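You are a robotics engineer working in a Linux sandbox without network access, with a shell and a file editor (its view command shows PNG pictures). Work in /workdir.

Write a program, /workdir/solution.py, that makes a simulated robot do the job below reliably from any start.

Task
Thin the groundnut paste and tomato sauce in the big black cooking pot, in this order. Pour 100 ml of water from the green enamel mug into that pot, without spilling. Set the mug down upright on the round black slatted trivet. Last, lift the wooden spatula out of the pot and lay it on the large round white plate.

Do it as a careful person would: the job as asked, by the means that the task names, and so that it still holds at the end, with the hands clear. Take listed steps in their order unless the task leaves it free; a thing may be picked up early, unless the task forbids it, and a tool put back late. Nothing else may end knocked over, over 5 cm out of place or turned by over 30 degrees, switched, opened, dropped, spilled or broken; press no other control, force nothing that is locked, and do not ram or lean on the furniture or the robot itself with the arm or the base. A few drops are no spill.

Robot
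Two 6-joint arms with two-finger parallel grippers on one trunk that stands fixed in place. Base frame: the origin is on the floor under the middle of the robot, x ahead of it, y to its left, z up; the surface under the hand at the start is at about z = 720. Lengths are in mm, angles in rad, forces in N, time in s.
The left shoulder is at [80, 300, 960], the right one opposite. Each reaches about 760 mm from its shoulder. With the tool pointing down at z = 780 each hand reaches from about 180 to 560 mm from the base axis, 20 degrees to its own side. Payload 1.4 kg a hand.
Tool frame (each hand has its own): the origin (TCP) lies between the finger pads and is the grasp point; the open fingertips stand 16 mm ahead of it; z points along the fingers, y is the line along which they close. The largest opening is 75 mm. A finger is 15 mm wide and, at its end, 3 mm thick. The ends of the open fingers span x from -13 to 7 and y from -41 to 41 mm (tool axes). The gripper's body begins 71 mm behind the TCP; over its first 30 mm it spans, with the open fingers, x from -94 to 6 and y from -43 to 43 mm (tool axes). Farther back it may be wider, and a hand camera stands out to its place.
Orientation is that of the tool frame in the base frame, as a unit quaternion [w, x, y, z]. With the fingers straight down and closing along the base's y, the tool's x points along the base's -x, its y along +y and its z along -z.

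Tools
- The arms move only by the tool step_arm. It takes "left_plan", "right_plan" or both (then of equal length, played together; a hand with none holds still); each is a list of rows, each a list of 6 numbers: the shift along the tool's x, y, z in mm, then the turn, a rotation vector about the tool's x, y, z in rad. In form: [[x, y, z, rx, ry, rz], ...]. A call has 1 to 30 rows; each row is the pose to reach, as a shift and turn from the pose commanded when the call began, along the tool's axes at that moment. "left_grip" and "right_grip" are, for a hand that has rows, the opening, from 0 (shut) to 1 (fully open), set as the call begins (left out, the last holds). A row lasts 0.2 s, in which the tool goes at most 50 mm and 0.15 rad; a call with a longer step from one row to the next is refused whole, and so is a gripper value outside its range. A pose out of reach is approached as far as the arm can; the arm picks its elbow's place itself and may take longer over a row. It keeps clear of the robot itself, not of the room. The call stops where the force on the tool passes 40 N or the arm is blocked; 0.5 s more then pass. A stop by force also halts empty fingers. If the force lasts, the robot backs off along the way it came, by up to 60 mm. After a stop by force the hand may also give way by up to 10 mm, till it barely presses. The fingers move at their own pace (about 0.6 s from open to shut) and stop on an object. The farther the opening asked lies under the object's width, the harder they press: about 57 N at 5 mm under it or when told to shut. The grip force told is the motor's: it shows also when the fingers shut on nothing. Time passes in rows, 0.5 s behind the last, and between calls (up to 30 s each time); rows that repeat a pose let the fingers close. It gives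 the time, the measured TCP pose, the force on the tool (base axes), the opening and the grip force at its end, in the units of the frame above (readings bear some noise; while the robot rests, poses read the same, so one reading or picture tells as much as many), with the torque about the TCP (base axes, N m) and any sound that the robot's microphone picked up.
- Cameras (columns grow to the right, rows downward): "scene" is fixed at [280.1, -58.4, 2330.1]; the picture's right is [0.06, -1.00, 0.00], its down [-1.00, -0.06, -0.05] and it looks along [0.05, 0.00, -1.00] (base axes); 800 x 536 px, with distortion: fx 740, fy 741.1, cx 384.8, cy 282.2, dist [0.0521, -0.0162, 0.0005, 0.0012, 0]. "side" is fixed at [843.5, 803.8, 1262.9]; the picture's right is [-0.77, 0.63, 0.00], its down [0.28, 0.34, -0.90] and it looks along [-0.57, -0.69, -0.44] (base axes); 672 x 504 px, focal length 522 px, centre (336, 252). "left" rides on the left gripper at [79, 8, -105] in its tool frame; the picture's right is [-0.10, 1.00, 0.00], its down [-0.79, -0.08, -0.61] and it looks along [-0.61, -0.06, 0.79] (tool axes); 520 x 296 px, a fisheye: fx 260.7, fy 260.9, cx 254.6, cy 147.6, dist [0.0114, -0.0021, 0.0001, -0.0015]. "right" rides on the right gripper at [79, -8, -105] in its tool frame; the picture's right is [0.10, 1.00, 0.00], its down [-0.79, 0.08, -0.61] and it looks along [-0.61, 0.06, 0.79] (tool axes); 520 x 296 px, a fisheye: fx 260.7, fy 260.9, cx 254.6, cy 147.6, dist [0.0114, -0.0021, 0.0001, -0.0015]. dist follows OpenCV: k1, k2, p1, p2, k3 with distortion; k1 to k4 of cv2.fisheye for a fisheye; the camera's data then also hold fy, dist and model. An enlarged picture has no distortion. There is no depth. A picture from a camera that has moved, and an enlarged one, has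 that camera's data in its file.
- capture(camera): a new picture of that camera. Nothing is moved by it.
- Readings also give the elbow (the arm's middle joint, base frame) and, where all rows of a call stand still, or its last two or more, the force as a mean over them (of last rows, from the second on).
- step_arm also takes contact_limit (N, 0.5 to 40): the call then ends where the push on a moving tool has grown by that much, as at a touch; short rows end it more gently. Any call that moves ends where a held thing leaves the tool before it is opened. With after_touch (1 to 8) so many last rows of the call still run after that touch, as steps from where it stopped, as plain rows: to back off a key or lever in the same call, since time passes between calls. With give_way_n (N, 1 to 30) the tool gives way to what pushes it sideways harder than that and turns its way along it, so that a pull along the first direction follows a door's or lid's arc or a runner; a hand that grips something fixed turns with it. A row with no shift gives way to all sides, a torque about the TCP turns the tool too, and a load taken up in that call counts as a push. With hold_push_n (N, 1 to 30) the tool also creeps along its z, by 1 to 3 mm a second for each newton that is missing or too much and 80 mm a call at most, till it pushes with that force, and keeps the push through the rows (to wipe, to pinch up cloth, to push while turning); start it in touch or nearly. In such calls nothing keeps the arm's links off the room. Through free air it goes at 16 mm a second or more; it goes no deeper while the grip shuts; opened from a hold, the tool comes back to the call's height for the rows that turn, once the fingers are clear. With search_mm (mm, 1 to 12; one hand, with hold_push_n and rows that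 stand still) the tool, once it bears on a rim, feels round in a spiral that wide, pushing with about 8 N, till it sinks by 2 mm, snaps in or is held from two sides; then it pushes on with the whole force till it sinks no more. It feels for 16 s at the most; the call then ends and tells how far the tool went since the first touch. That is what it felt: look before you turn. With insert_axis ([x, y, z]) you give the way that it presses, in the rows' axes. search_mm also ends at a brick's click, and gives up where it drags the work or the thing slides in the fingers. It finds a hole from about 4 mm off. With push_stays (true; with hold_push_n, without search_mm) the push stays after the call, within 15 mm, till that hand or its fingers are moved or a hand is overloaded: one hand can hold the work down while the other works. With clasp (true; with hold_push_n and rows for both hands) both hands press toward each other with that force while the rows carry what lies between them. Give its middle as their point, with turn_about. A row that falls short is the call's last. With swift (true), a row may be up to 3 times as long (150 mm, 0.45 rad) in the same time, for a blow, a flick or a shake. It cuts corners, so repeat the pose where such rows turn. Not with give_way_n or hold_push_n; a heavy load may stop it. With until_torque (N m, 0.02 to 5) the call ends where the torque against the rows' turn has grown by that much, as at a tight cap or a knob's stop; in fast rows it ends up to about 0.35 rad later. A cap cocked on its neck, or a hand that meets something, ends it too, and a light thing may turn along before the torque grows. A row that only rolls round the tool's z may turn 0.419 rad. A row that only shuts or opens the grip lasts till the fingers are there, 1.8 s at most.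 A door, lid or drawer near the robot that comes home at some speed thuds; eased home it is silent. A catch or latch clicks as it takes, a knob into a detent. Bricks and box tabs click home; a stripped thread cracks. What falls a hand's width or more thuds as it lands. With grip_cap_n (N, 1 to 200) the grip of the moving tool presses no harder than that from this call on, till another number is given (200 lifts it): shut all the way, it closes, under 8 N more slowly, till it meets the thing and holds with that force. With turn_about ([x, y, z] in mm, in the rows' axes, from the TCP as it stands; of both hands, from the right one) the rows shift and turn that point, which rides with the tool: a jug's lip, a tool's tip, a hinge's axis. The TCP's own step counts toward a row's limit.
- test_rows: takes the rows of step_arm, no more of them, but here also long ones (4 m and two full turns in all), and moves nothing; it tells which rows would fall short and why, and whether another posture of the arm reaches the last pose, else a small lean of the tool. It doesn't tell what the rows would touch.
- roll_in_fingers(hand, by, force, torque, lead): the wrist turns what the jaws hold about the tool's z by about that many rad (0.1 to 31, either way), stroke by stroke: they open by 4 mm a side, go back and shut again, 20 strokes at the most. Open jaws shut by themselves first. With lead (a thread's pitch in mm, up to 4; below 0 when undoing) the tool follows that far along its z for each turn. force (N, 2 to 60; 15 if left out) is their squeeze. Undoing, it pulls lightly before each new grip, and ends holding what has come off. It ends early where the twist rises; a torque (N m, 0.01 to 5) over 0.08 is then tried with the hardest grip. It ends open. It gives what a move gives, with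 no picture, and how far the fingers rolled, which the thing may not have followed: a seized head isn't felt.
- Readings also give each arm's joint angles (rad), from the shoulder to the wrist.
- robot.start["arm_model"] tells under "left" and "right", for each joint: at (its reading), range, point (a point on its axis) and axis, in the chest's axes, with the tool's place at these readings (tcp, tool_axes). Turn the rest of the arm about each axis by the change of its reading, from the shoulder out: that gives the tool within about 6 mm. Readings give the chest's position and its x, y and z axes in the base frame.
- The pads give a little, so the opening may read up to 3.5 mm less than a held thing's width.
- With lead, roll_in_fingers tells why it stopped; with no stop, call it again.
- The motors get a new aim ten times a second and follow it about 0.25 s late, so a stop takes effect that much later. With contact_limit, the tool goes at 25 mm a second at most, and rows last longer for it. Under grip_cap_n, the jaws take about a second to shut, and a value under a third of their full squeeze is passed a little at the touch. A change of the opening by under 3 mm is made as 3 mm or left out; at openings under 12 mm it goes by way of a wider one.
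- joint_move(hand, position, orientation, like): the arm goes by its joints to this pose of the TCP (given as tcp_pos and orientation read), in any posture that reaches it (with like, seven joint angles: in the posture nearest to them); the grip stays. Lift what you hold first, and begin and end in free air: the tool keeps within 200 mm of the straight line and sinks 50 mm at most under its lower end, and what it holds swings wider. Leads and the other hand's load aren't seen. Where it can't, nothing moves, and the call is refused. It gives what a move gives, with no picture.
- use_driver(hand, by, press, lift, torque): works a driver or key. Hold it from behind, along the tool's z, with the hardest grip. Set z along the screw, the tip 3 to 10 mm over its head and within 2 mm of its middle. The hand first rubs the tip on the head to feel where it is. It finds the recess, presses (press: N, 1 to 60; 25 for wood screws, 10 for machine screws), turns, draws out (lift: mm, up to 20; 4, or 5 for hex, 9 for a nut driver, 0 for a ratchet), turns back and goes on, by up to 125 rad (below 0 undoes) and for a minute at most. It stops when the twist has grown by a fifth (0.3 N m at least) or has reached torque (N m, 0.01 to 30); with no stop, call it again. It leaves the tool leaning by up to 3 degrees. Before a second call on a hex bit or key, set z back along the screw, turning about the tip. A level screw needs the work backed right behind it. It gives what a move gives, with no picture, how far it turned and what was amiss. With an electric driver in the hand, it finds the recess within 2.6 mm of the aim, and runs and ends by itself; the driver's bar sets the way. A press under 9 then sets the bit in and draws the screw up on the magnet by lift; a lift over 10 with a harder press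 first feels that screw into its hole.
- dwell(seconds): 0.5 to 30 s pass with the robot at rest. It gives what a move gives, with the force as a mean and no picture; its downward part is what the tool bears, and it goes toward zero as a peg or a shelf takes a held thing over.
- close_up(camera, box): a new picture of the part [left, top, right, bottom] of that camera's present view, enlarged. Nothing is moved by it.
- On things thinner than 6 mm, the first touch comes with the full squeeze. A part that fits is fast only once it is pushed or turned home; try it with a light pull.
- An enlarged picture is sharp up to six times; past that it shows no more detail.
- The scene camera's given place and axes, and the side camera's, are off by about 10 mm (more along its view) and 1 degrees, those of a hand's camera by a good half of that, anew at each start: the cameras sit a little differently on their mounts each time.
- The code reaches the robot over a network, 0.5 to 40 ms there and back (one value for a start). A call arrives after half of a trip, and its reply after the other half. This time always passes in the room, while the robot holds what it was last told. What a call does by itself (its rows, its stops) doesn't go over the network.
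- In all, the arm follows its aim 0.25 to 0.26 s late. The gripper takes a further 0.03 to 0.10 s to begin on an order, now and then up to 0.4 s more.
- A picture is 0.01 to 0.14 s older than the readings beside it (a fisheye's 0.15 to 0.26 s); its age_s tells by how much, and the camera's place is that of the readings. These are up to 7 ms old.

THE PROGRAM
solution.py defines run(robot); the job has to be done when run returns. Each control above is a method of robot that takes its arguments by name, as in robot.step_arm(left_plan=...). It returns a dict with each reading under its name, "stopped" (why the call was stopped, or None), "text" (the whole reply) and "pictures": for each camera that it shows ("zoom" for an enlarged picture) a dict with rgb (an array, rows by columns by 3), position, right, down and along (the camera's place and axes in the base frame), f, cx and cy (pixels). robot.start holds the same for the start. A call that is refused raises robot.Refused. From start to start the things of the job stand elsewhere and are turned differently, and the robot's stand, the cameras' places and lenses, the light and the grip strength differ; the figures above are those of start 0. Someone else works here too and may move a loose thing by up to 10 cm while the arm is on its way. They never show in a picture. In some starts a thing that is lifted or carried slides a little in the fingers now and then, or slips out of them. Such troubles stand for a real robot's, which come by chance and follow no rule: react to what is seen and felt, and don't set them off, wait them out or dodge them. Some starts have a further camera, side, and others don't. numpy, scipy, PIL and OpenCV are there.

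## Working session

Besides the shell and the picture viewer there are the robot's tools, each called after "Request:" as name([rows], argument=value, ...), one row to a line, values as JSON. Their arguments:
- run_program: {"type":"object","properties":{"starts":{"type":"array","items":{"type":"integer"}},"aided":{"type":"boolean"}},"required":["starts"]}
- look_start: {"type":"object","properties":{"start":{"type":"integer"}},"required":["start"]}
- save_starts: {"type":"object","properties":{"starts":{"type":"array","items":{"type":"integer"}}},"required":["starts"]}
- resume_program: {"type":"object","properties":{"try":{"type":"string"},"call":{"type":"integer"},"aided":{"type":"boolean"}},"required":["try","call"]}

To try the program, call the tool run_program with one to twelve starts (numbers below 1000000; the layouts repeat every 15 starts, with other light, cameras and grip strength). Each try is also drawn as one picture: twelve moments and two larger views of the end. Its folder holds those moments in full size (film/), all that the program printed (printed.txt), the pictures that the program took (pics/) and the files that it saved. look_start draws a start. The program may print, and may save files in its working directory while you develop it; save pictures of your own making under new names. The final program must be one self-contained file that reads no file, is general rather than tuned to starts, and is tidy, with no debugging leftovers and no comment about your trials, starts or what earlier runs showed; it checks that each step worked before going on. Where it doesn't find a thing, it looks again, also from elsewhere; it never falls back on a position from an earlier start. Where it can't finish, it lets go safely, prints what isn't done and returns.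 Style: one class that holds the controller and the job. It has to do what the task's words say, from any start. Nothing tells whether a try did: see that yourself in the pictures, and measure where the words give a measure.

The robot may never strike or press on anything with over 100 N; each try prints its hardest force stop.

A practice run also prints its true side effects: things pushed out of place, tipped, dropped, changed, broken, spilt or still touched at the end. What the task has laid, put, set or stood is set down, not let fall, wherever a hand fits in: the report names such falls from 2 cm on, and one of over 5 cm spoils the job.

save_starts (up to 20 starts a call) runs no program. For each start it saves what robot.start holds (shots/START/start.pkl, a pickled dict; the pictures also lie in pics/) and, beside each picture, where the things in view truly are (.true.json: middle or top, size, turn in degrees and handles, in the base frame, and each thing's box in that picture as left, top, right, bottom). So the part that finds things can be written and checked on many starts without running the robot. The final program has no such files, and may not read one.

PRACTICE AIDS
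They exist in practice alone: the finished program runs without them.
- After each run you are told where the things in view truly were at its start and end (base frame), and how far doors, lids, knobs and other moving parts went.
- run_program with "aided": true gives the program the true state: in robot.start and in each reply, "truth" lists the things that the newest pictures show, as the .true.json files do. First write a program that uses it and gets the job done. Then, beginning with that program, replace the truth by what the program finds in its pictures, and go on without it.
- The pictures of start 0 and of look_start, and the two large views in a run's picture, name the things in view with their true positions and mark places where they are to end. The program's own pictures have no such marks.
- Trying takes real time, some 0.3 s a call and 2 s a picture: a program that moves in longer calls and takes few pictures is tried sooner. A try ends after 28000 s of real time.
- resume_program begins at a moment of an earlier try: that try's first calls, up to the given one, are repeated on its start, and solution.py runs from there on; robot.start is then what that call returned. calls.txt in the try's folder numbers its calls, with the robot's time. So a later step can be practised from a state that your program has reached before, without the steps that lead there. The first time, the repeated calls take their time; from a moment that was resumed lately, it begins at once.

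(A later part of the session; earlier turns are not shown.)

```bash
cd /workdir/dev; ./build.sh; wc -l src/*.py; cat build.sh; cat src/a_geom.py
```

```text
built
   95 src/a_geom.py
  218 src/b_vis.py
  102 src/c_arm.py
  687 src/d_job.py
 1102 total
#!/bin/bash
cd /workdir/dev; if [ "$1" = final ]; then cat src/*.py > ../solution.py; else cat src/*.py hook.py $@ > ../solution.py; fi; python -m py_compile ../solution.py && echo built
"""Pour 100 ml of water from the mug into the pot, stand the mug on the trivet, lay the spatula on the plate.

The scene camera gives rough places.  The hand cameras, calibrated on their own fingertips, give exact ones:
known outlines (rims, the spatula) are fitted to the edges in their pictures.  The right hand pinches the mug's
wall and pours, while the left hand's camera measures the mug's tilt; the left hand then moves the spatula.
Lengths are in mm, volumes in ml, forces in N, and angles in degrees wherever they are written out.
"""
import contextlib
import itertools

import cv2
import numpy as np
from scipy.ndimage import gaussian_filter1d
from scipy.optimize import brentq
from scipy.spatial.transform import Rotation

X, Y, Z = np.eye(3)
inv, norm = np.linalg.inv, np.linalg.norm

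POUR_ML, SHORT_ML = 100.0, 8.0  # what is to be poured, and by how much it may fall short
TABLE_Z = 720.0
MUG_RIM, MUG_BEAD, MUG_BORE, MUG_HEIGHT = 43.2, 1.45, 38.9, 78.5
MUG_FLOOR, STAIN_DEPTH = 76.0, 24.4  # below the rim
LIP_HEAD = 4.75  # how high the water stands over the lip when it stops running
POT_BORE, POT_HEIGHT = 141.0, 118.5
PLATE_RADIUS, PLATE_HEIGHT = 135.5, 24.0
TRIVET_RADIUS, TRIVET_HEIGHT = 91.0, 18.0
# Half the spatula's width along its length, from the handle's end to the blade's edge.
SPATULA = np.array([[-165, 12.6], [-60, 11.8], [20, 11.2], [39, 12.2], [51, 15.5], [64, 22.3], [78, 28.3],
                    [98, 31.7], [124, 33.2], [145, 33.2]])
# The outline of one open finger as its camera sees it (tool frame), from the inner edge round the tip.
FINGER = np.array([[-38.3, 37.5, -28], [-6.5, 37.5, 16], [3.9, 37.5, 16], [3.9, 40.6, 16], [3, 46.1, -9.9],
                   [3, 53.8, -28]])


# ---------------------------------------------------------------- geometry

def unit(v):
    return v / norm(v, axis=-1, keepdims=True)


def shift(x=0.0, y=0.0, z=0.0):
    pose = np.eye(4)
    pose[:3, 3] = x, y, z
    return pose


def twist(move):
    """The pose made of a shift and a rotation vector."""
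    pose = shift(*move[:3])
    pose[:3, :3] = Rotation.from_rotvec(move[3:]).as_matrix()
    return pose


def untwist(pose):
    return np.r_[pose[:3, 3], Rotation.from_matrix(pose[:3, :3]).as_rotvec()]


def turn(axis, degrees):
    return twist(np.r_[0, 0, 0, unit(np.asarray(axis, float)) * np.radians(degrees)])


def apply(pose, points):
    return points @ pose[:3, :3].T + pose[:3, 3]


def spin(degrees):
    """The level unit vector (or vectors) at this heading."""
    angle = np.radians(degrees)
    return np.stack([np.cos(angle), np.sin(angle), np.zeros_like(angle)], -1)


def heading(v):
    return np.degrees(np.arctan2(v[1], v[0]))


def wrap(degrees):
    return (degrees + 180) % 360 - 180


def angle_between(a, b):
    return np.degrees(np.arccos(np.clip(unit(a) @ unit(b), -1, 1)))


def fingers_down(yaw, pitch):
    """The tool's orientation with its fingers pitched forward from straight down, heading along yaw."""
    return turn(Z, yaw) @ turn(Y, 180 - pitch)


def facing(pose, yaw):
    """The pose of a round thing, turned about its own axis so that its x heads along yaw."""
    side = unit(np.cross(pose[:3, 2], spin(yaw)))
    turned = pose.copy()
    turned[:3, 0], turned[:3, 1] = np.cross(side, pose[:3, 2]), side
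    return turned
```

```bash
cd /workdir/dev; cat src/b_vis.py
```

```text
# ---------------------------------------------------------------- pictures

def camera_pose(picture):
    pose = shift(*picture['position'])
    pose[:3, :3] = Rotation.from_matrix(np.array([picture[k] for k in ('right', 'down', 'along')]).T).as_matrix()
    return pose


def project(view, points):
    """The pixels of points of the base frame."""
    local = (points - view['pose'][:3, 3]) @ view['pose'][:3, :3]
    depth = local[..., 2:]
    if view.get('model') == 'fisheye':
        radius = norm(local[..., :2], axis=-1, keepdims=True) + 1e-9
        angle = np.arctan2(radius, depth)
        flat = local[..., :2] / radius * angle * np.polyval([*view['dist'][::-1], 1], angle ** 2)
    else:
        flat = local[..., :2] / np.maximum(depth, 1e-3)
        if view.get('model') == 'radial':
            k1, k2, p1, p2, k3 = view['dist']
            square = np.minimum((flat ** 2).sum(-1, keepdims=True), 1)
            flat = flat * (np.polyval([k3, k2, k1, 1], square) + 2 * (flat @ [p2, p1])[..., None]) + square * [p2, p1]
    return flat * [view['f'], view.get('fy', view['f'])] + [view['cx'], view['cy']]


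def sample(image, pixels):
    """The image's values at a grid of pixels; not a number outside it."""
    return cv2.remap(image, pixels.astype(np.float32), None, cv2.INTER_LINEAR, borderValue=(np.nan,) * 4)


def ring(radius, bead, inner, outer):
    """The outline of a round rim.

    inner and outer weigh its two edges, each on the far and on the near side; above zero if the rim is darker.
    """
    out = spin(np.arange(0, 360, 3))

    def outline(eye):
        sight = unit(eye - radius * out)
        side = unit(np.cross(np.cross(Z, out), sight)) * np.sign(eye[2])
        near = (sight * out).sum(1, keepdims=True) > 0.35
        edges = [(radius * out + sign * bead * side, np.where(near, weights[1], weights[0]) * sign * side)
                 for sign, weights in ((-1, inner), (1, outer)) if weights]
        return tuple(np.concatenate(part) for part in zip(*edges))
    return outline


def polyline(corners, spacing):
    """Evenly spaced points on a line through the corners, with the line's direction at each."""
    run = np.r_[0, np.cumsum(norm(np.diff(corners, axis=0), axis=1))]
    at = np.arange(spacing / 2, run[-1], spacing)
    points = np.stack([np.interp(at, run, axis) for axis in corners.T], -1)
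    return points, unit(np.diff(corners, axis=0))[np.searchsorted(run, at) - 1]


def spatula_outline(eye):
    half = np.c_[SPATULA, np.zeros(len(SPATULA))]
    points, along = polyline(np.r_[half[::-1], half * [1, -1, 1]], 3.0)
    return points, unit(np.cross(along, points - eye)) * np.sign(eye[2])


def finger_outline(eye):
    parts = []
    for side in (1, -1):
        points, along = polyline(FINGER * [1, side, 1], 1.5)
        parts.append((points, side * unit(np.cross(along, points - eye))))
    return tuple(np.concatenate(part) for part in zip(*parts))


# Each outline, with the channel of the picture in which it shows best and the contrast of a clear edge there.
OUTLINES = {
    'mug': (ring(MUG_RIM, MUG_BEAD, (1, 0.1), (0.15, 1)), 'enamel', 0.04),
    'pot': (ring(POT_BORE + 0.7, 0.7, (-1, -1), None), 'blue', 0.06),
    'plate': (ring(PLATE_RADIUS, 0, None, (-1, -1)), 'blue', 0.06),
    'trivet': (ring(TRIVET_RADIUS, 0, None, (1, 0.5)), 'red without mug', 0.12),
    'spatula': (spatula_outline, 'wood', 0.04),
    'fingers': (finger_outline, 'red', 0.04),
}


def search(view, thing, poses, reach, step, scales=(1,), level=True):
    """Slide a thing's outline over the picture from each of the poses; give each one's score and end, best first.

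    It slides in its own plane if level, or else across the line of sight, and is also tried nearer and farther.
    """
    outline, image, contrast = OUTLINES[thing]
    found = []
    for pose in poses:
        plane = pose.copy()
        if not level:
            plane[:3, 2] = unit(view['pose'][:3, 3] - pose[:3, 3])
            plane = facing(plane, heading(plane[:, 2]) + 90)
        eye, local = inv(plane)[:3] @ view['pose'][:, 3], inv(plane) @ pose
        points, across = outline(inv(pose)[:3] @ view['pose'][:, 3])
        before_lens = apply(local, points)[:, 2] / eye[2] < 0.5
        points, across = points[before_lens], across[before_lens]
        flat, nudged = (eye + (p - eye) * eye[2] / (eye[2] - p[:, 2:])
                        for p in (apply(local, points), apply(local, points + 0.01 * across)))
        ways = (unit(nudged - flat) * norm(across, axis=1)[:, None] / norm(across, axis=1).sum())[:, :2]
        size = np.ceil(abs(flat[:, :2]).max(0) * max(scales) / step).astype(int) + 2
        slide = int(reach / step)
        grid = np.stack(np.meshgrid(*(np.arange(-n - slide, n + slide + 1) * step for n in size), [0]), -1)[:, :, 0]
        shades = cv2.GaussianBlur(sample(view[image], project(view, apply(plane, grid))), (5, 5), 0.9)
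        slope = np.nan_to_num(np.stack(np.gradient(shades)[::-1], -1) / (abs(shades[..., None]) + 15))
        slope /= norm(slope, axis=-1, keepdims=True) + contrast
        best = -np.inf, pose
        for scale in scales:
            kernel = np.zeros((2 * size[1] + 1, 2 * size[0] + 1, 2), np.float32)
            columns, rows = (np.round(flat[:, :2] * scale / step).astype(int) + size).T
            np.add.at(kernel, (rows, columns), ways)
            _, score, _, spot = cv2.minMaxLoc(cv2.matchTemplate(slope, kernel, cv2.TM_CCORR))
            if score > best[0]:
                centre = np.r_[(np.array(spot) - slide) * step, 0]
                best = score, plane @ shift(*(eye + (centre - eye) / scale)) @ local
        found.append(best)
    return sorted(found, key=lambda match: -match[0])


def nearest_edges(image, pixels, normals, band):
    """How far along its normal each pixel lies from an edge that brightens that way, and that edge's contrast."""
    offsets = np.arange(-band - 1, band + 1.1, 0.5)
    profiles = sample(image, pixels[:, None] + offsets[:, None] * normals[:, None])
    rise = np.nan_to_num(np.gradient(profiles, axis=1) / (abs(profiles).mean(1, keepdims=True) + 15))
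    peaks = rise[:, 1:-1] * (rise[:, 1:-1] >= rise[:, :-2]) * (rise[:, 1:-1] > rise[:, 2:])
    rows, index = np.arange(len(rise)), (peaks * np.exp(-0.5 * (offsets[1:-1] / band) ** 2)).argmax(1)
    before, top, after = (rise[rows, index + k] for k in range(3))
    finer = np.clip((before - after) / np.minimum(before - 2 * top + after, -1e-9), -2, 2) / 4
    return offsets[index + 1] + finer, peaks[rows, index]


def fit(view, thing, pose, bands, spread):
    """Move an outline onto the nearest edges; give the share of it that then lies on one, and its pose.

    bands are the ever narrower reaches (mm) of the search; spread says how far the pose may go, in mm along
    its axes and in degrees about them.
    """
    first, (outline, image, contrast) = pose, OUTLINES[thing]
    spread = np.array(spread) * np.repeat([1, np.pi / 180], 3)
    smooth = cv2.GaussianBlur(view[image], (5, 5), 0.7)
    for band in np.repeat(bands, 2):
        points, across = outline(inv(pose)[:3] @ view['pose'][:, 3])
        pixels = project(view, apply(pose, points))
        normals = (project(view, apply(pose, points + 0.01 * unit(across))) - pixels) * 100
        band, normals = max(2.0, band * np.median(norm(normals, axis=1))), unit(normals)
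        gaps, rise = nearest_edges(smooth, pixels, normals, band)
        clarity = np.minimum(rise / contrast, 1)
        effect = np.stack([((project(view, apply(pose @ twist(nudge), points)) - pixels) * normals).sum(1)
                           for nudge in np.diag(spread) * 1e-4], -1) * 1e4
        strain, tolerance, move = untwist(inv(first) @ pose) / spread, max(0.4, band / 5), np.zeros(6)
        for _ in range(10):
            weight = norm(across, axis=1) * clarity / (tolerance ** 2 + (gaps - effect @ move) ** 2)
            move = np.linalg.solve((effect.T * weight) @ effect + np.eye(6), (effect.T * weight) @ gaps - strain)
        pose = pose @ twist(move * spread)
    on_edge = (clarity > 0.2) & (abs(gaps - effect @ move) < 2.5 * tolerance)
    shown = np.isfinite(sample(smooth, pixels[:, None] + [[-band], [band]] * normals[:, None])).all(1)
    weights = norm(across, axis=1)
    return weights @ on_edge / max(weights @ shown, 0.4 * weights.sum()), pose


def make_view(picture, pose):
    """A picture with its camera's pose and the channels that outlines are sought in."""
    rgb = picture['rgb'].astype(np.float32)
    red, green, blue = np.moveaxis(rgb, -1, 0)
    mug = cv2.dilate((cv2.blur(greenness(rgb), (3, 3)) > 0.08).astype(np.uint8), np.ones((3, 3), np.uint8))
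    channels = {'red': red, 'blue': blue, 'wood': 0.2 * red + 1.3 * green - blue,
                'enamel': rgb.mean(-1) + 4 * np.maximum(green - np.maximum(red, blue) - 2, 0),
                'red without mug': np.where(mug, np.float32(np.nan), red)}
    return dict(picture, rgb=rgb, pose=pose, **channels)


def leaning(pose, degrees):
    """The pose, and the pose tipped to each of eight sides."""
    return [pose] + [pose @ turn(spin(way), degrees) for way in range(0, 360, 45)]


def greenness(rgb):
    return (rgb[..., 1] - np.maximum(rgb[..., 0], rgb[..., 2])) / (rgb[..., 1] + 20)


def handle_heading(view, mug):
    """Which way the mug's handle points, from a picture taken high above it."""
    ways = np.arange(360)
    grid = np.arange(56, 72, 2)[:, None, None] * spin(ways) - 22 * Z
    green = np.nan_to_num(greenness(sample(view['rgb'], project(view, mug[:3, 3] + grid)))) > 0.06
    share = gaussian_filter1d(green.mean(0), 3, mode='wrap')
    return share.max(), wrap(ways[(share - gaussian_filter1d(share, 20, mode='wrap')).argmax()])


def clutter_beside(view, plate, headings):
    """How much of the table is taken just outside the plate, at each of these headings."""
    ways = np.arange(0, 360, 2)
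    grid = np.arange(148, 190, 4)[:, None, None] * spin(ways) + np.r_[plate[:2, 3], TABLE_Z + 30]
    colour = np.log(sample(view['rgb'], project(view, grid)) + 10)
    odd = np.nan_to_num(norm(colour - np.nanmedian(colour, axis=(0, 1)), axis=-1)) > 0.5
    clutter = gaussian_filter1d((odd & (grid[..., 0] > 300)).mean(0), 5, mode='wrap')
    return np.interp(headings, ways, clutter, period=360)


def water_depth(view, mug):
    """How far below the rim the water meets the far wall, which is bluer under it; with the step's clearness."""
    mug = facing(mug, heading(mug[:3, 3] - view['pose'][:3, 3]))
    eye = inv(mug)[:3] @ view['pose'][:, 3]
    depths = np.arange(10, MUG_FLOOR, 0.2)
    wall = MUG_BORE * spin(np.arange(-55, 55.1, 0.5)) - depths[:, None, None] * Z
    passage = eye + (wall - eye) * eye[2] / (eye[2] - wall[..., 2:])
    colour = np.log(sample(view['rgb'], project(view, apply(mug, wall))) + 5)
    colour[norm(passage, axis=-1) > MUG_BORE - 1] = np.nan
    seen = np.isfinite(colour[..., 0]).sum(1) > 60
    depths, colour = depths[seen], colour[seen]
    change = np.diff(colour @ [-1, 0.3, 0.7], axis=0)
    tint = np.r_[0, np.cumsum(np.nanmean(np.clip(change, -0.05, 0.05), axis=1))]
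    rise = gaussian_filter1d(tint, 2.5, order=1)
    lag = np.arange(len(tint))
    step = tint[np.minimum(lag + 5, lag[-1])] - tint[np.maximum(lag - 5, 0)]
    step[abs(depths - STAIN_DEPTH - 1.5) < 3] *= 0.3
    near = abs(lag - step.argmax()) <= 5
    return step.max(), depths[(rise * near).argmax()]
```

```bash
cd /workdir/dev; cat src/c_arm.py; cat hook.py
```

```text
# ---------------------------------------------------------------- the arms

SHOULDER = {'left': np.array([60.0, 300.0, 960.0]), 'right': np.array([60.0, -300.0, 960.0])}
BEAM = np.array([[-65.0, -430.0, 840.0], [170.0, 430.0, 900.0]])
# Balls (x, y, z, radius) that stand for the hand and for the things that it carries, each in its own frame.
HAND_BALLS = np.array([[-15, 45, -55, 25], [-15, -45, -55, 25], [-44, 0, -85, 50], [-44, 0, -150, 42],
                       [-100, 0, -165, 45], [35, 0, -112, 15], [92, 0, -112, 24]], float)
MUG_BALLS = np.array([[*(28 * spin(way))[:2], z, 17] for way in range(0, 360, 45) for z in (-14, -65)]
                     + [[60, 0, -25, 16], [55, 0, -50, 16]])
SPATULA_BALLS = np.array([[x, 0, 0, 12] for x in range(-155, 70, 25)] + [[x, y, 0, 10] for x in (95, 125, 158)
                                                                        for y in (-24, 24)], float)


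def placed(pose, balls):
    """Balls as they lie when their frame has this pose, or each of these poses."""
    centres = balls[:, :3] @ np.swapaxes(pose[..., :3, :3], -1, -2) + pose[..., None, :3, 3]
    return np.concatenate([centres, np.broadcast_to(balls[:, 3:], centres.shape[:-1] + (1,))], -1)


def reach_margin(hand, poses):
    """How far the tool's poses lie inside the arm's reach, in mm, with a joint's 0.01 rad counted as 2 mm."""
    x, z = poses[..., :3, 0], poses[..., :3, 2]
    wrist = poses[..., :3, 3] - 166.2 * z - 44.3 * x - SHOULDER[hand]
    ahead = unit(wrist * [1, 1, 0])
    side = np.cross(Z, ahead)
    pitch = np.arctan2((z * ahead).sum(-1), z[..., 2]) % (2 * np.pi)
    link = np.sin(pitch)[..., None] * ahead + np.cos(pitch)[..., None] * Z
    hinge = np.cross(side, link)
    roll = np.arctan2((np.cross(hinge, x) * z).sum(-1), (hinge * x).sum(-1))
    lean = np.arcsin(np.clip((z * side).sum(-1), -1, 1))
    out, up = ((wrist - 74 * link) * ahead).sum(-1) - 20, (wrist - 74 * link)[..., 2]
    upper, lower, span = 264.0, 252.2, np.hypot(out, up)
    elbow = np.arccos(np.clip((span ** 2 - upper ** 2 - lower ** 2) / (2 * upper * lower), -1, 1))
    bend = pitch - np.arctan2(out, up) + np.arctan2(lower * np.sin(elbow), upper + lower * np.cos(elbow)) - elbow - 0.24
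    joints = np.min([1.536 - abs(bend), 1.536 - abs(lean), 2.059 - abs(roll), 2.75 - elbow], 0)
    return np.minimum(2 * (upper + lower - span), 200 * joints)


def about_shoulder(hand, degrees):
    return shift(*SHOULDER[hand]) @ turn(Z, degrees) @ shift(*-SHOULDER[hand])


def bearing(hand, pose):
    """The heading of a pose's origin as seen from the hand's shoulder."""
    return heading(pose[:3, 3] - SHOULDER[hand])


def sweep(hand, start, end, fractions):
    """Poses on the way from start to end, swinging round the shoulder."""
    first, last = bearing(hand, start), bearing(hand, end)
    start, end = about_shoulder(hand, -first) @ start, about_shoulder(hand, -last) @ end
    fractions = np.asarray(fractions)[:, None]
    swing = Rotation.from_rotvec(np.radians(first + fractions * (last - first)) * Z).as_matrix()
    twisted = start[:3, :3] @ Rotation.from_rotvec(fractions * untwist(inv(start) @ end)[3:]).as_matrix()
    arm = start[:3, 3] + fractions * (end - start)[:3, 3] - SHOULDER[hand]
    poses = np.tile(np.eye(4), (len(fractions), 1, 1))
    poses[:, :3, :3], poses[:, :3, 3] = swing @ twisted, (swing @ arm[..., None])[..., 0] + SHOULDER[hand]
    return poses


def trace(hand, route, step, ease=False):
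    """Poses along a route, step mm (or a quarter as many degrees) apart; closer at its ends if eased."""
    legs = list(zip(route, route[1:]))
    moves = [untwist(inv(start) @ end) for start, end in legs]
    marks = np.cumsum([0] + [max(norm(move[:3]), 4 * np.degrees(norm(move[3:])), 1e-3) for move in moves])
    count = int(np.ceil(marks[-1] / step)) + 2 * ease
    speed = np.minimum(np.minimum(np.arange(count, 0, -1), np.arange(1, count + 1)), 3 if ease else 1)
    at = np.interp(np.cumsum(speed) / speed.sum() * marks[-1], marks, np.arange(len(marks)))
    leg = np.minimum(at.astype(int), len(legs) - 1)
    return np.concatenate([sweep(hand, *legs[k], at[leg == k] - k) for k in np.unique(leg)])


def offset_by(pose, offset):
    """The pose shifted, and turned about its own origin, along the base's axes."""
    moved = pose.copy()
    moved[..., :3, :3] = Rotation.from_rotvec(offset[..., 3:]).as_matrix() @ pose[..., :3, :3]
    moved[..., :3, 3] += offset[..., :3]
    return moved


def offset_between(pose, goal):
    return np.r_[(goal - pose)[:3, 3], Rotation.from_matrix(goal[:3, :3] @ pose[:3, :3].T).as_rotvec()]


# ---------------------------------------------------------------- water

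def volume_at(depth):
    """The water in the upright mug when it stands this far below the rim."""
    return np.pi * MUG_BORE ** 2 * (MUG_FLOOR - depth) / 1000


def volume_held(tilt):
    """The water that stays in the mug at this tilt."""
    across = np.linspace(-MUG_BORE, MUG_BORE, 200)
    tilt = np.radians(tilt)
    height = np.clip(MUG_FLOOR + LIP_HEAD / np.cos(tilt) - (MUG_RIM - across) * np.tan(tilt), 0, MUG_FLOOR)
    return volume_at(MUG_FLOOR - np.average(height, weights=np.sqrt(np.maximum(MUG_BORE ** 2 - across ** 2, 0))))


def tilt_holding(volume):
    return brentq(lambda tilt: volume_held(tilt) - np.clip(volume, volume_held(83), volume_held(10)), 9, 84)


# ======== development logging (not part of the final program)
import pickle as _pk, sys as _sys, traceback as _tb, time as _tm
np.set_printoptions(precision=1,suppress=True,linewidth=200)
_LOG=[]; _TR=[]
def _who():
    f=_sys._getframe(2); n=[]
    while f:
        if 'self' in f.f_locals and type(f.f_locals['self']).__name__=='Cook' and f.f_code.co_name not in('run','_run','persist','<lambda>','<genexpr>','pour_and_stand','play','tip','move','look','<listcomp>'): n.append(f.f_code.co_name)
        f=f.f_back
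    return '/'.join(n[::-1][-3:])
class _Proxy:
    def __init__(s,r): s._r=r; s.start=r.start; s.Refused=r.Refused; s._n=0; s._keep('start',{},r.start,'')
    def _keep(s,name,kw,rep,who):
        d={k:v for k,v in rep.items() if k!='pictures'}
        d['pictures']={c:dict({k:v for k,v in p.items() if k!='rgb'},png=cv2.imencode('.png',p['rgb'])[1]) for c,p in (rep.get('pictures') or {}).items()}
        _LOG.append(dict(name=name,kw=kw,rep=d,who=who,fits=[]))
    def __getattr__(s,name):
        def call(**kw):
            who=_who(); rep=getattr(s._r,name)(**kw); s._keep(name,kw,rep,who); i=len(_LOG)-1
            if name=='step_arm':
                h='left' if 'left_plan' in kw else 'right'
                _TR.append(f"{i} t{rep['t']} {who} {h[0]} n{len(kw[h+'_plan'])} p{np.array(rep[h+'_tcp_pos'])} F{np.array(rep[h+'_wrist_force'])} o{rep[h+'_opening']} g{rep[h+'_grip_force']} {rep['stopped'] or ''} {[ (k[:30],rep[k]) for k in rep if 'reach' in k or 'sound' in k or 'heard' in k or 'micro' in k] or ''}")
            else:
                tr=[f"{t['name'][-3:]}{np.array(t['centre']).astype(int)}y{t.get('yaw'):.0f}t{t.get('tilt')}" for t in rep.get('truth') or [] if 'centre' in t and t['name'] in('enamel mug','wooden spatula')]
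                _TR.append(f"{i} {who} {name} {kw.get('camera')} {' '.join(tr)}")
            return rep
        return call
_fit0,_wd0,_hh0=fit,water_depth,handle_heading
_BUF=[None]
def _note(view,thing,pose,sh,T):
    _LOG[-1]['fits'].append((thing,sh,T,view['pose'],view['rgb'].shape,view['f']))
    _TR.append(f"      fit {thing} {sh:.2f} {T[:3,3]} tilt {angle_between(T[:3,2],Z):.1f}@{heading(T[:,2]):.0f} yaw {heading(T[:,0]):.0f} moved {norm(T[:3,3]-pose[:3,3]):.1f}")
def fit(view,thing,pose,*a):
    sh,T=_fit0(view,thing,pose,*a)
    if _BUF[0] is None: _note(view,thing,pose,sh,T)
    else: _BUF[0].append((sh,T))
    return sh,T
_find0=Cook.find
def _find(self,view,thing,guess,*a,**k):
    _BUF[0]=[]; o=_find0(self,view,thing,guess,*a,**k); b=_BUF[0]; _BUF[0]=None
    _note(view,thing,guess,*max(b,key=lambda x:x[0])); _LOG[-1].setdefault('finds',[]).append((thing,guess,a,k))
    if o is None: _TR[-1]+=' NOT FOUND'
    return o
Cook.find=_find
def print(*a,_p=print):
    _TR.append('>>> '+' '.join(map(str,a))); _p(*a)
def water_depth(*a):
    o=_wd0(*a); _TR.append(f"      water {o[0]:.3f} {o[1]:.1f}"); return o
def handle_heading(*a):
    o=_hh0(*a); _TR.append(f"      handle {o[0]:.2f} {o[1]}"); return o
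_stm=Cook.see_tipped_mug
def _stm2(self,*a):
    o=_stm(self,*a); _TR.append(f"      TILT {angle_between(o[1][:3,2],Z):.2f}@{heading(o[1][:,2]):.0f} rel {o[1][:3,3]-self.places['pot'][:3,3]}"); return o
Cook.see_tipped_mug=_stm2
def run(robot):
    t=_tm.process_time()
    try: Cook(_Proxy(robot)).run()
    except Exception: _TR.append(_tb.format_exc()); print(_tb.format_exc()[-900:])
    finally:
        _TR.append('cpu %.0f'%(_tm.process_time()-t))
        _pk.dump(_LOG,open('log.pkl','wb')); open('trace.txt','w').write('\n'.join(_TR)+'\n')
```

```bash
cd /workdir/dev; sed -n 1,350p src/d_job.py
```

```text
# ---------------------------------------------------------------- the job

# The tool in the mug's frame (origin in the middle of the rim): it pinches the wall on the right.
PINCH = shift(0, -40.5, -11) @ turn(X, 9) @ fingers_down(0, 35)
HEIGHTS = {'pot': POT_HEIGHT, 'plate': PLATE_HEIGHT, 'trivet': TRIVET_HEIGHT, 'mug': MUG_HEIGHT}
# For each thing: the step of its search, the bands of its fit, and the share of its outline that must be found.
SEEKING = {'pot': (3, (6, 3, 2), 0.5), 'plate': (3, (6, 3), 0.5), 'trivet': (2.5, (5, 3), 0.5),
           'mug': (1, (2, 1, 0.6), 0.45), 'spatula': (2, (4, 2, 1.5), 0.6)}
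SCALES = np.arange(0.88, 1.13, 0.015)
STEPS = ('pour 100 ml of water into the pot', 'set the mug on the trivet', 'lay the spatula on the plate')


def around(point, radius):
    """The corners of a cube round a point."""
    return point + radius * np.array(list(itertools.product((-1, 1), repeat=3)))


def apart(one, other):
    return norm((one - other)[:2, 3])


def polar(hand, degrees, radius, z):
    """A level frame at this heading and distance from the hand's shoulder, with its x pointing outward."""
    return shift(*SHOULDER[hand][:2], z) @ turn(Z, degrees) @ shift(radius)


def distance(hand, pose):
    return apart(pose, shift(*SHOULDER[hand]))


def drawn_in(hand, degrees, z=985):
    return polar(hand, degrees, 285, z) @ fingers_down(0, 20)


def laden(pose):
    """The command that holds the right hand at this pose under the mug's weight."""
    outward = spin(bearing('right', pose))
    return offset_by(pose, np.r_[8 * outward + 20 * Z, 0.06 * np.cross(outward, Z)])


def pouring(lip, spout, tilt):
    """The mug's pose when it is tipped over the frame lip, along that frame's x, by the side that heads to spout."""
    return lip @ shift(z=25 + 82 * np.cos(np.radians(tilt))) @ turn(Y, tilt) @ shift(-MUG_RIM) @ turn(Z, -spout)


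class Cook:
    """Controls both arms and does the job.  A step that goes wrong raises RuntimeError and is tried again."""

    def __init__(self, robot):
        self.robot, self.readings = robot, robot.start
        self.command = {hand: self.tool(hand) for hand in SHOULDER}
        self.mount = {}  # each hand camera's true pose in its tool's frame
        self.lens_fix = {camera: np.eye(4) for camera in ('left', 'right', 'scene')}
        self.places = {}  # where each thing last stood or lay
        self.overview = None  # the scene camera's last view with the hands parked
        self.handle = 0.0  # the heading of the mug's handle; in the mug's frame while it is held
        self.holding = dict.fromkeys(SHOULDER)
        self.hold = {}  # each tool's pose in the frame of what it holds
        self.full = self.water = None  # the water in the mug before it was first tipped, and now
        self.last_tilt = None  # the tilt at which the last pour ended
        self.done = 0  # how many of the steps hold

    # ------------------------------------------------------------ moving

    def tool(self, hand):
        pose = shift(*self.readings[hand + '_tcp_pos'])
        pose[:3, :3] = Rotation.from_quat(np.roll(self.readings[hand + '_orientation'], -1)).as_matrix()
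        return pose

    def play(self, hand, poses, **options):
        for first in range(0, len(poses), 30):
            part = poses[first:first + 30]
            rows = [untwist(inv(self.command[hand]) @ pose).tolist() for pose in part]
            self.readings = self.robot.step_arm(**{hand + '_plan': rows}, **options)
            self.command[hand] = part[-1]
            if self.readings['stopped'] or 'out of reach' in self.readings['text']:
                self.command[hand] = self.tool(hand)
                raise RuntimeError(self.readings['stopped'] or f'the {hand} hand fell short of its aim')

    def move(self, hand, route, step=32):
        poses = list(trace(hand, [self.command[hand], *route], step, ease=True))
        self.play(hand, poses + poses[-1:])
        self.check_hold(hand)

    def steer(self, hand, goal, step=12):
        """Move by what is missing to the goal, so that the arm's sag and lag are made up for."""
        self.move(hand, [offset_by(self.command[hand], offset_between(self.tool(hand), goal))], step)

    def wait(self, hand, seconds):
        self.play(hand, [self.command[hand]] * int(np.ceil(seconds / 0.2)))

    def grip(self, hand, opening, force=200):
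        self.play(hand, [self.command[hand]], **{hand + '_grip': opening / 75}, grip_cap_n=force)

    def has_hold(self, hand):
        least, most = (2.5, 14) if self.holding[hand] == 'mug' else (14, 40)
        return least < self.readings[hand + '_opening'] < most

    def check_hold(self, hand):
        if self.holding[hand] and not self.has_hold(hand):
            raise RuntimeError(f'the {self.holding[hand]} is not in the fingers')

    def put_down(self, hand, most=72):
        """Lower what is held in small steps till the hand stays behind its command, then let go."""
        lags = []
        while len(lags) < 4 or lags[-1] - lags[-3] < 5:
            if 4 * len(lags) > most:
                raise RuntimeError(f'the {self.holding[hand]} does not come to rest')
            self.play(hand, [shift(z=-2) @ self.command[hand], shift(z=-4) @ self.command[hand]])
            lags.append(self.tool(hand)[2, 3] - self.command[hand][2, 3])
        self.places[self.holding[hand]] = self.tool(hand) @ inv(self.hold[hand])
        self.release(hand)

    def release(self, hand):
        """Open the fingers, a little at first, and draw the hand back and up."""
        self.holding[hand] = None
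        wide = 38 if hand == 'right' else 54
        for opening in (wide - 22, wide):
            if self.readings[hand + '_opening'] < opening - 3:
                self.grip(hand, opening)
        drawn = self.tool(hand) @ shift(z=-35)
        self.move(hand, [drawn, shift(z=np.clip(910 - drawn[2, 3], 0, 90)) @ drawn], 14)

    # ------------------------------------------------------------ planning

    def room(self, hand, poses, ignore=None):
        """The least room (mm) that the hand and its load have at these poses, within reach and off what is known."""
        balls = HAND_BALLS
        if self.holding[hand] == 'mug':
            balls = np.r_[balls, placed(inv(self.hold[hand]) @ turn(Z, self.handle), MUG_BALLS)]
        elif self.holding[hand]:
            balls, ignore = np.r_[balls, placed(inv(self.hold[hand]), SPATULA_BALLS)], 'spatula'
        balls = placed(poses, balls)
        centres = balls[..., :3]
        gaps = [norm(centres - np.clip(centres, *BEAM), axis=-1)]
        if 'pot' in self.places:
            off = centres - self.places['pot'][:3, 3]
            gaps.append(np.hypot(norm(off[..., :2], axis=-1) - POT_BORE - 4, np.maximum(off[..., 2], 0)) - 5)
        if 'spatula' in self.places and ignore != 'spatula':
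            spatula = placed(self.places['spatula'], SPATULA_BALLS)
            gaps.append((norm(centres[..., None, :] - spatula[:, :3], axis=-1) - spatula[:, 3]).min(-1))
        if self.holding[hand] == 'mug':
            poses = np.array([laden(pose) for pose in poses])
        return min((np.min(gaps, 0) - balls[..., 3]).min(), reach_margin(hand, poses).min())

    def choose(self, hand, options, ignore=None, enough=28):
        """Of the options (cost, route, ...), the cheapest one, with want of room counted as a cost."""
        least = min(0, self.room(hand, self.command[hand][None], ignore) - 5)
        best, chosen = np.inf, None
        for option in sorted(options, key=lambda option: option[0]):
            if option[0] >= best:
                break
            route = option[1]
            room = self.room(hand, np.array(route), ignore)
            if len(route) > 1 and option[0] + 3 * (enough - room) < best:
                room = min(room, self.room(hand, trace(hand, route, 30), ignore))
            cost = option[0] + 3 * max(0, enough - room)
            if room > least and cost < best:
                best, chosen = cost, option
        if chosen is None:
            raise RuntimeError(f'the {hand} hand finds no clear way')
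        return chosen[1:]

    def travel(self, hand, goal):
        """Take the empty hand to a goal: straight if it is near, else drawn in toward the shoulder."""
        here = self.command[hand]
        start, end = bearing(hand, here), bearing(hand, goal)
        options = [(0, [here, goal])] if abs(end - start) < 25 else []
        for z in (985, 1020):
            inward = [drawn_in(hand, start, z), drawn_in(hand, end, z)]
            options += [(z - 980, [here, *inward, goal]), (z - 970, [here, shift(z=50) @ here, *inward, goal])]
        self.move(hand, self.choose(hand, options)[0][1:])

    def park(self, hand, aside=65):
        """Swing the hand out to its own side, clear of the table and of the scene camera's view."""
        goal = drawn_in(hand, aside * np.sign(SHOULDER[hand][1]))
        if not np.allclose(self.command[hand], goal):
            self.travel(hand, goal)

    # ------------------------------------------------------------ looking

    def look(self, camera):
        picture = self.robot.capture(camera=camera)['pictures'][camera]
        return dict(make_view(picture, camera_pose(picture) @ self.lens_fix[camera]), camera=camera)

    def enlarge(self, view, points):
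        """A new, enlarged picture of the part of a view that holds these points."""
        pixels, size = project(view, points), view['rgb'].shape[1::-1]
        low, high = np.clip(pixels.min(0), 0, size), np.clip(pixels.max(0), 0, size)
        if (high - low).min() < 16:
            return view
        box = [int(edge) for edge in (*low, *high)]
        picture = self.robot.close_up(camera=view['camera'], box=box)['pictures']['zoom']
        return dict(make_view(picture, view['pose']), camera=view['camera'])

    def calibrate(self, hand):
        """Find how the hand's camera truly sits, from where it shows the open fingers."""
        for aside in (65, 40, 15):
            self.park(hand, aside)
            view = self.look(hand)
            (_, tips), = search(view, 'fingers', [self.tool(hand)], 16, 0.5, np.arange(0.8, 1.25, 0.025), level=False)
            share, tips = fit(view, 'fingers', tips, (2, 1, 0.6), (6, 6, 6, 0.5, 0.5, 0.5))
            if share > 0.6:
                self.mount[hand] = inv(tips) @ view['pose']
                self.lens_fix[hand] = inv(view['pose']) @ self.tool(hand) @ self.mount[hand]
                return
        raise RuntimeError(f'the {hand} camera does not show its fingers')

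    def find(self, view, thing, guess, reach, level=True, poses=None):
        """The pose of a thing within reach of a guess, or None."""
        step, bands, least = SEEKING[thing]
        if view['camera'] == 'scene':
            matches, spread = search(view, thing, poses or [guess], reach, step, level=level), (20, 20, 3, 0.5, 0.5, 6)
        else:
            if reach > 60:
                _, guess = search(view, thing, [guess], reach, 1.5 * step, SCALES[::2], level)[0]
                reach = 20
            matches = search(view, thing, poses or leaning(guess, 4), reach, step, SCALES, level)
            spread = (20, 20, 20, 2, 2, 4) if thing == 'spatula' else (20, 20, 20, 5, 5, 0.1)
        share, pose = max((fit(view, thing, pose, bands, spread) for _, pose in matches), key=lambda fitted: fitted[0])
        return pose if share > least else None

    def survey(self, *things):
        """Park both hands and find these things with the scene camera, or else with the hands' cameras."""
        for camera, aside in (('scene', 65), ('scene', 85), ('right', 20), ('left', 20), ('right', -20), ('left', -20)):
            for hand in sorted(SHOULDER, key=lambda hand: hand == camera):
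                self.park(hand, aside if camera in ('scene', hand) else 65)
            view = self.look(camera)
            if camera == 'scene':
                self.overview = view
            things = [thing for thing in things if not self.spot(view, thing)]
            if not things:
                return
        raise RuntimeError('cannot find the ' + ' or the '.join(things))

    def spot(self, view, thing):
        """Find a thing anywhere before the robot, and note its place."""
        if thing == 'mug':
            pose = self.spot_mug(view)
        elif thing == 'spatula':
            pose = self.spot_spatula(view)
        else:
            side = {'pot': 0, 'plate': 250, 'trivet': -250}[thing]
            guess = shift(380, side, TABLE_Z + HEIGHTS[thing])
            if thing == 'pot' and 'pot' not in self.places and view['camera'] == 'scene':
                self.range_scene(view, guess)
            pose = self.find(view, thing, guess, 420)
        if pose is not None:
            self.places[thing] = pose
        return pose is not None

    def range_scene(self, view, guess):
        """Correct the scene camera's place along its view, by how large the pot shows."""
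        (_, pot), = search(view, 'pot', [guess], 420, 3, np.arange(0.95, 1.051, 0.01))
        share, pot = fit(view, 'pot', pot, (5, 3), (20, 20, 30, 0.1, 0.1, 0.1))
        if share > 0.5:
            fix = shift(z=(guess[2, 3] - pot[2, 3]) / view['pose'][2, 2])
            self.lens_fix['scene'], view['pose'] = self.lens_fix['scene'] @ fix, view['pose'] @ fix

    def spot_mug(self, view):
        """The mug is a rim of its size by a patch of green, with a green handle."""
        grid = np.stack(np.meshgrid(np.arange(220, 780, 3), np.arange(-680, 250, 3), [TABLE_Z + 60]), -1)[:, :, 0]
        green = np.nan_to_num(greenness(sample(view['rgb'], project(view, grid)))) > 0.05
        _, _, sizes, middles = cv2.connectedComponentsWithStats(green.astype(np.uint8))
        guesses = [shift(*grid[int(row), int(column), :2], TABLE_Z + MUG_HEIGHT)
                   for (column, row), size in zip(middles[1:], sizes[1:, cv2.CC_STAT_AREA]) if size > 5]
        for _, guess in search(view, 'mug', guesses, 80, 1.5)[:3]:
            close = self.enlarge(view, around(guess[:3, 3], 90))
            pose = self.find(close, 'mug', guess, 15)
            if pose is not None:
                share, self.handle = handle_heading(close, pose)
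                if share > 0.3:
                    return pose

    def spot_spatula(self, view):
        """The spatula leans in the pot, or lies flat on the plate or the table."""
        turns = [turn(Z, yaw) for yaw in range(0, 360, 4)]
        matches = search(view, 'spatula', [shift(420, 200, TABLE_Z + 20) @ way for way in turns], 380, 3)
        if 'pot' in self.places:
            pot = shift(*self.places['pot'][:2, 3], TABLE_Z + 96)
            matches = [match for match in matches if apart(match[1], pot) > POT_BORE]
            score, pose = search(view, 'spatula', [pot @ way @ turn(Y, 34) for way in turns], 130, 3, level=False)[0]
            sight = (pose - view['pose'])[:3, 3]
            matches.append((score, shift(*sight * (pot - pose)[2, 3] / sight[2]) @ pose))
        _, guess = max(matches, key=lambda match: match[0])
        return self.find(view, 'spatula', guess, 10, False, [guess @ turn(Z, yaw) for yaw in (-2, 0, 2)])

    def check_unmoved(self, hand, thing):
        """Make sure that the plate or the trivet is still under what the hand is about to put down."""
        seen = self.find(self.look(hand), thing, self.places[thing], 25)
        if seen is None or apart(seen, self.places[thing]) > 35:
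            raise RuntimeError(f'the {thing} is no longer where it was')

    # ------------------------------------------------------------ taking the mug

    def inspect_mug(self):
        """Look into the standing mug with the right hand's camera; note its place and its water."""
        for attempt in range(3):
            mug, options = shift(*self.places['mug'][:3, 3]), []
            for pitch, slant, swing in itertools.product((15, 22, 30), (38, 44), (0, -15, 15, -30)):
                eye = mug @ turn(Z, bearing('right', mug) + swing) @ turn(Y, -slant) @ shift(z=255)
                goal = fingers_down(heading(eye[:, 0]), pitch)
                goal[:3, 3] = eye[:3, 3] - goal[:3, :3] @ self.mount['right'][:3, 3]
                if pitch + 16 < slant:
                    options.append((pitch + slant + abs(swing + 15 * attempt), [goal]))
            self.travel('right', self.choose('right', options)[0][0])
            view = self.look('right')
            seen = self.find(view, 'mug', mug, 70)
            if seen is None or apart(seen, mug) > 55:
                raise RuntimeError('the mug is no longer where it was')
            close = self.enlarge(view, apply(seen, 56 * spin(np.arange(0, 360, 30))))
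            share, self.places['mug'] = fit(close, 'mug', seen, (1.5, 1, 0.6), (10, 10, 10, 3, 3, 0.1))
            clearness, depth = water_depth(close, self.places['mug'])
            if share > 0.6 and clearness > 0.015:
                self.water = volume_at(depth)
                return
        raise RuntimeError('cannot see the water in the mug')

    def plan_pinch(self):
        """The heading for the hand that keeps the fingers off the mug's handle and the hand off the spatula."""
        mug, options = self.places['mug'], []
        for swing in range(-60, 61, 4):
            yaw = bearing('right', mug) + swing
            tool = shift(*mug[:3, 3]) @ turn(Z, yaw) @ PINCH
            if not -36 < wrap(self.handle - yaw + 90) < 50:
                near_spout = max(0, 45 - abs(wrap(self.handle - yaw - 108)))
                options.append((abs(swing) + 1.5 * near_spout, [tool @ shift(z=-55), tool, shift(z=60) @ tool], yaw))
        return self.choose('right', options, enough=20)[1]

    def see_mug_near(self, guess, reach):
        """The mug as the right hand's camera shows it from close by, or None."""
        poses = [guess @ turn(Y, pitch) @ turn(X, roll) for pitch in range(-12, 13, 4) for roll in (-5, 0, 5)]
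        return self.find(self.look('right'), 'mug', guess, reach, level=False, poses=poses)

    def take_mug(self):
        """Unless the mug is held: find it, measure its water, pinch its wall and lift it."""
        if self.holding['right']:
            return
        self.survey('pot', 'spatula', 'trivet', 'mug')
        self.inspect_mug()
        yaw = self.plan_pinch()
        mug = facing(self.places['mug'], yaw)
        self.grip('right', 42)
        self.move('right', [mug @ PINCH @ shift(z=-100), mug @ PINCH @ shift(z=-55)], 20)
        for back, near, far in ((55, (7, 5, 8), 40), (0, (5, 2.5, 3), 16)):
            if not back:
                self.steer('right', mug @ PINCH @ shift(z=-2), 8)
            for attempt in range(3):
```

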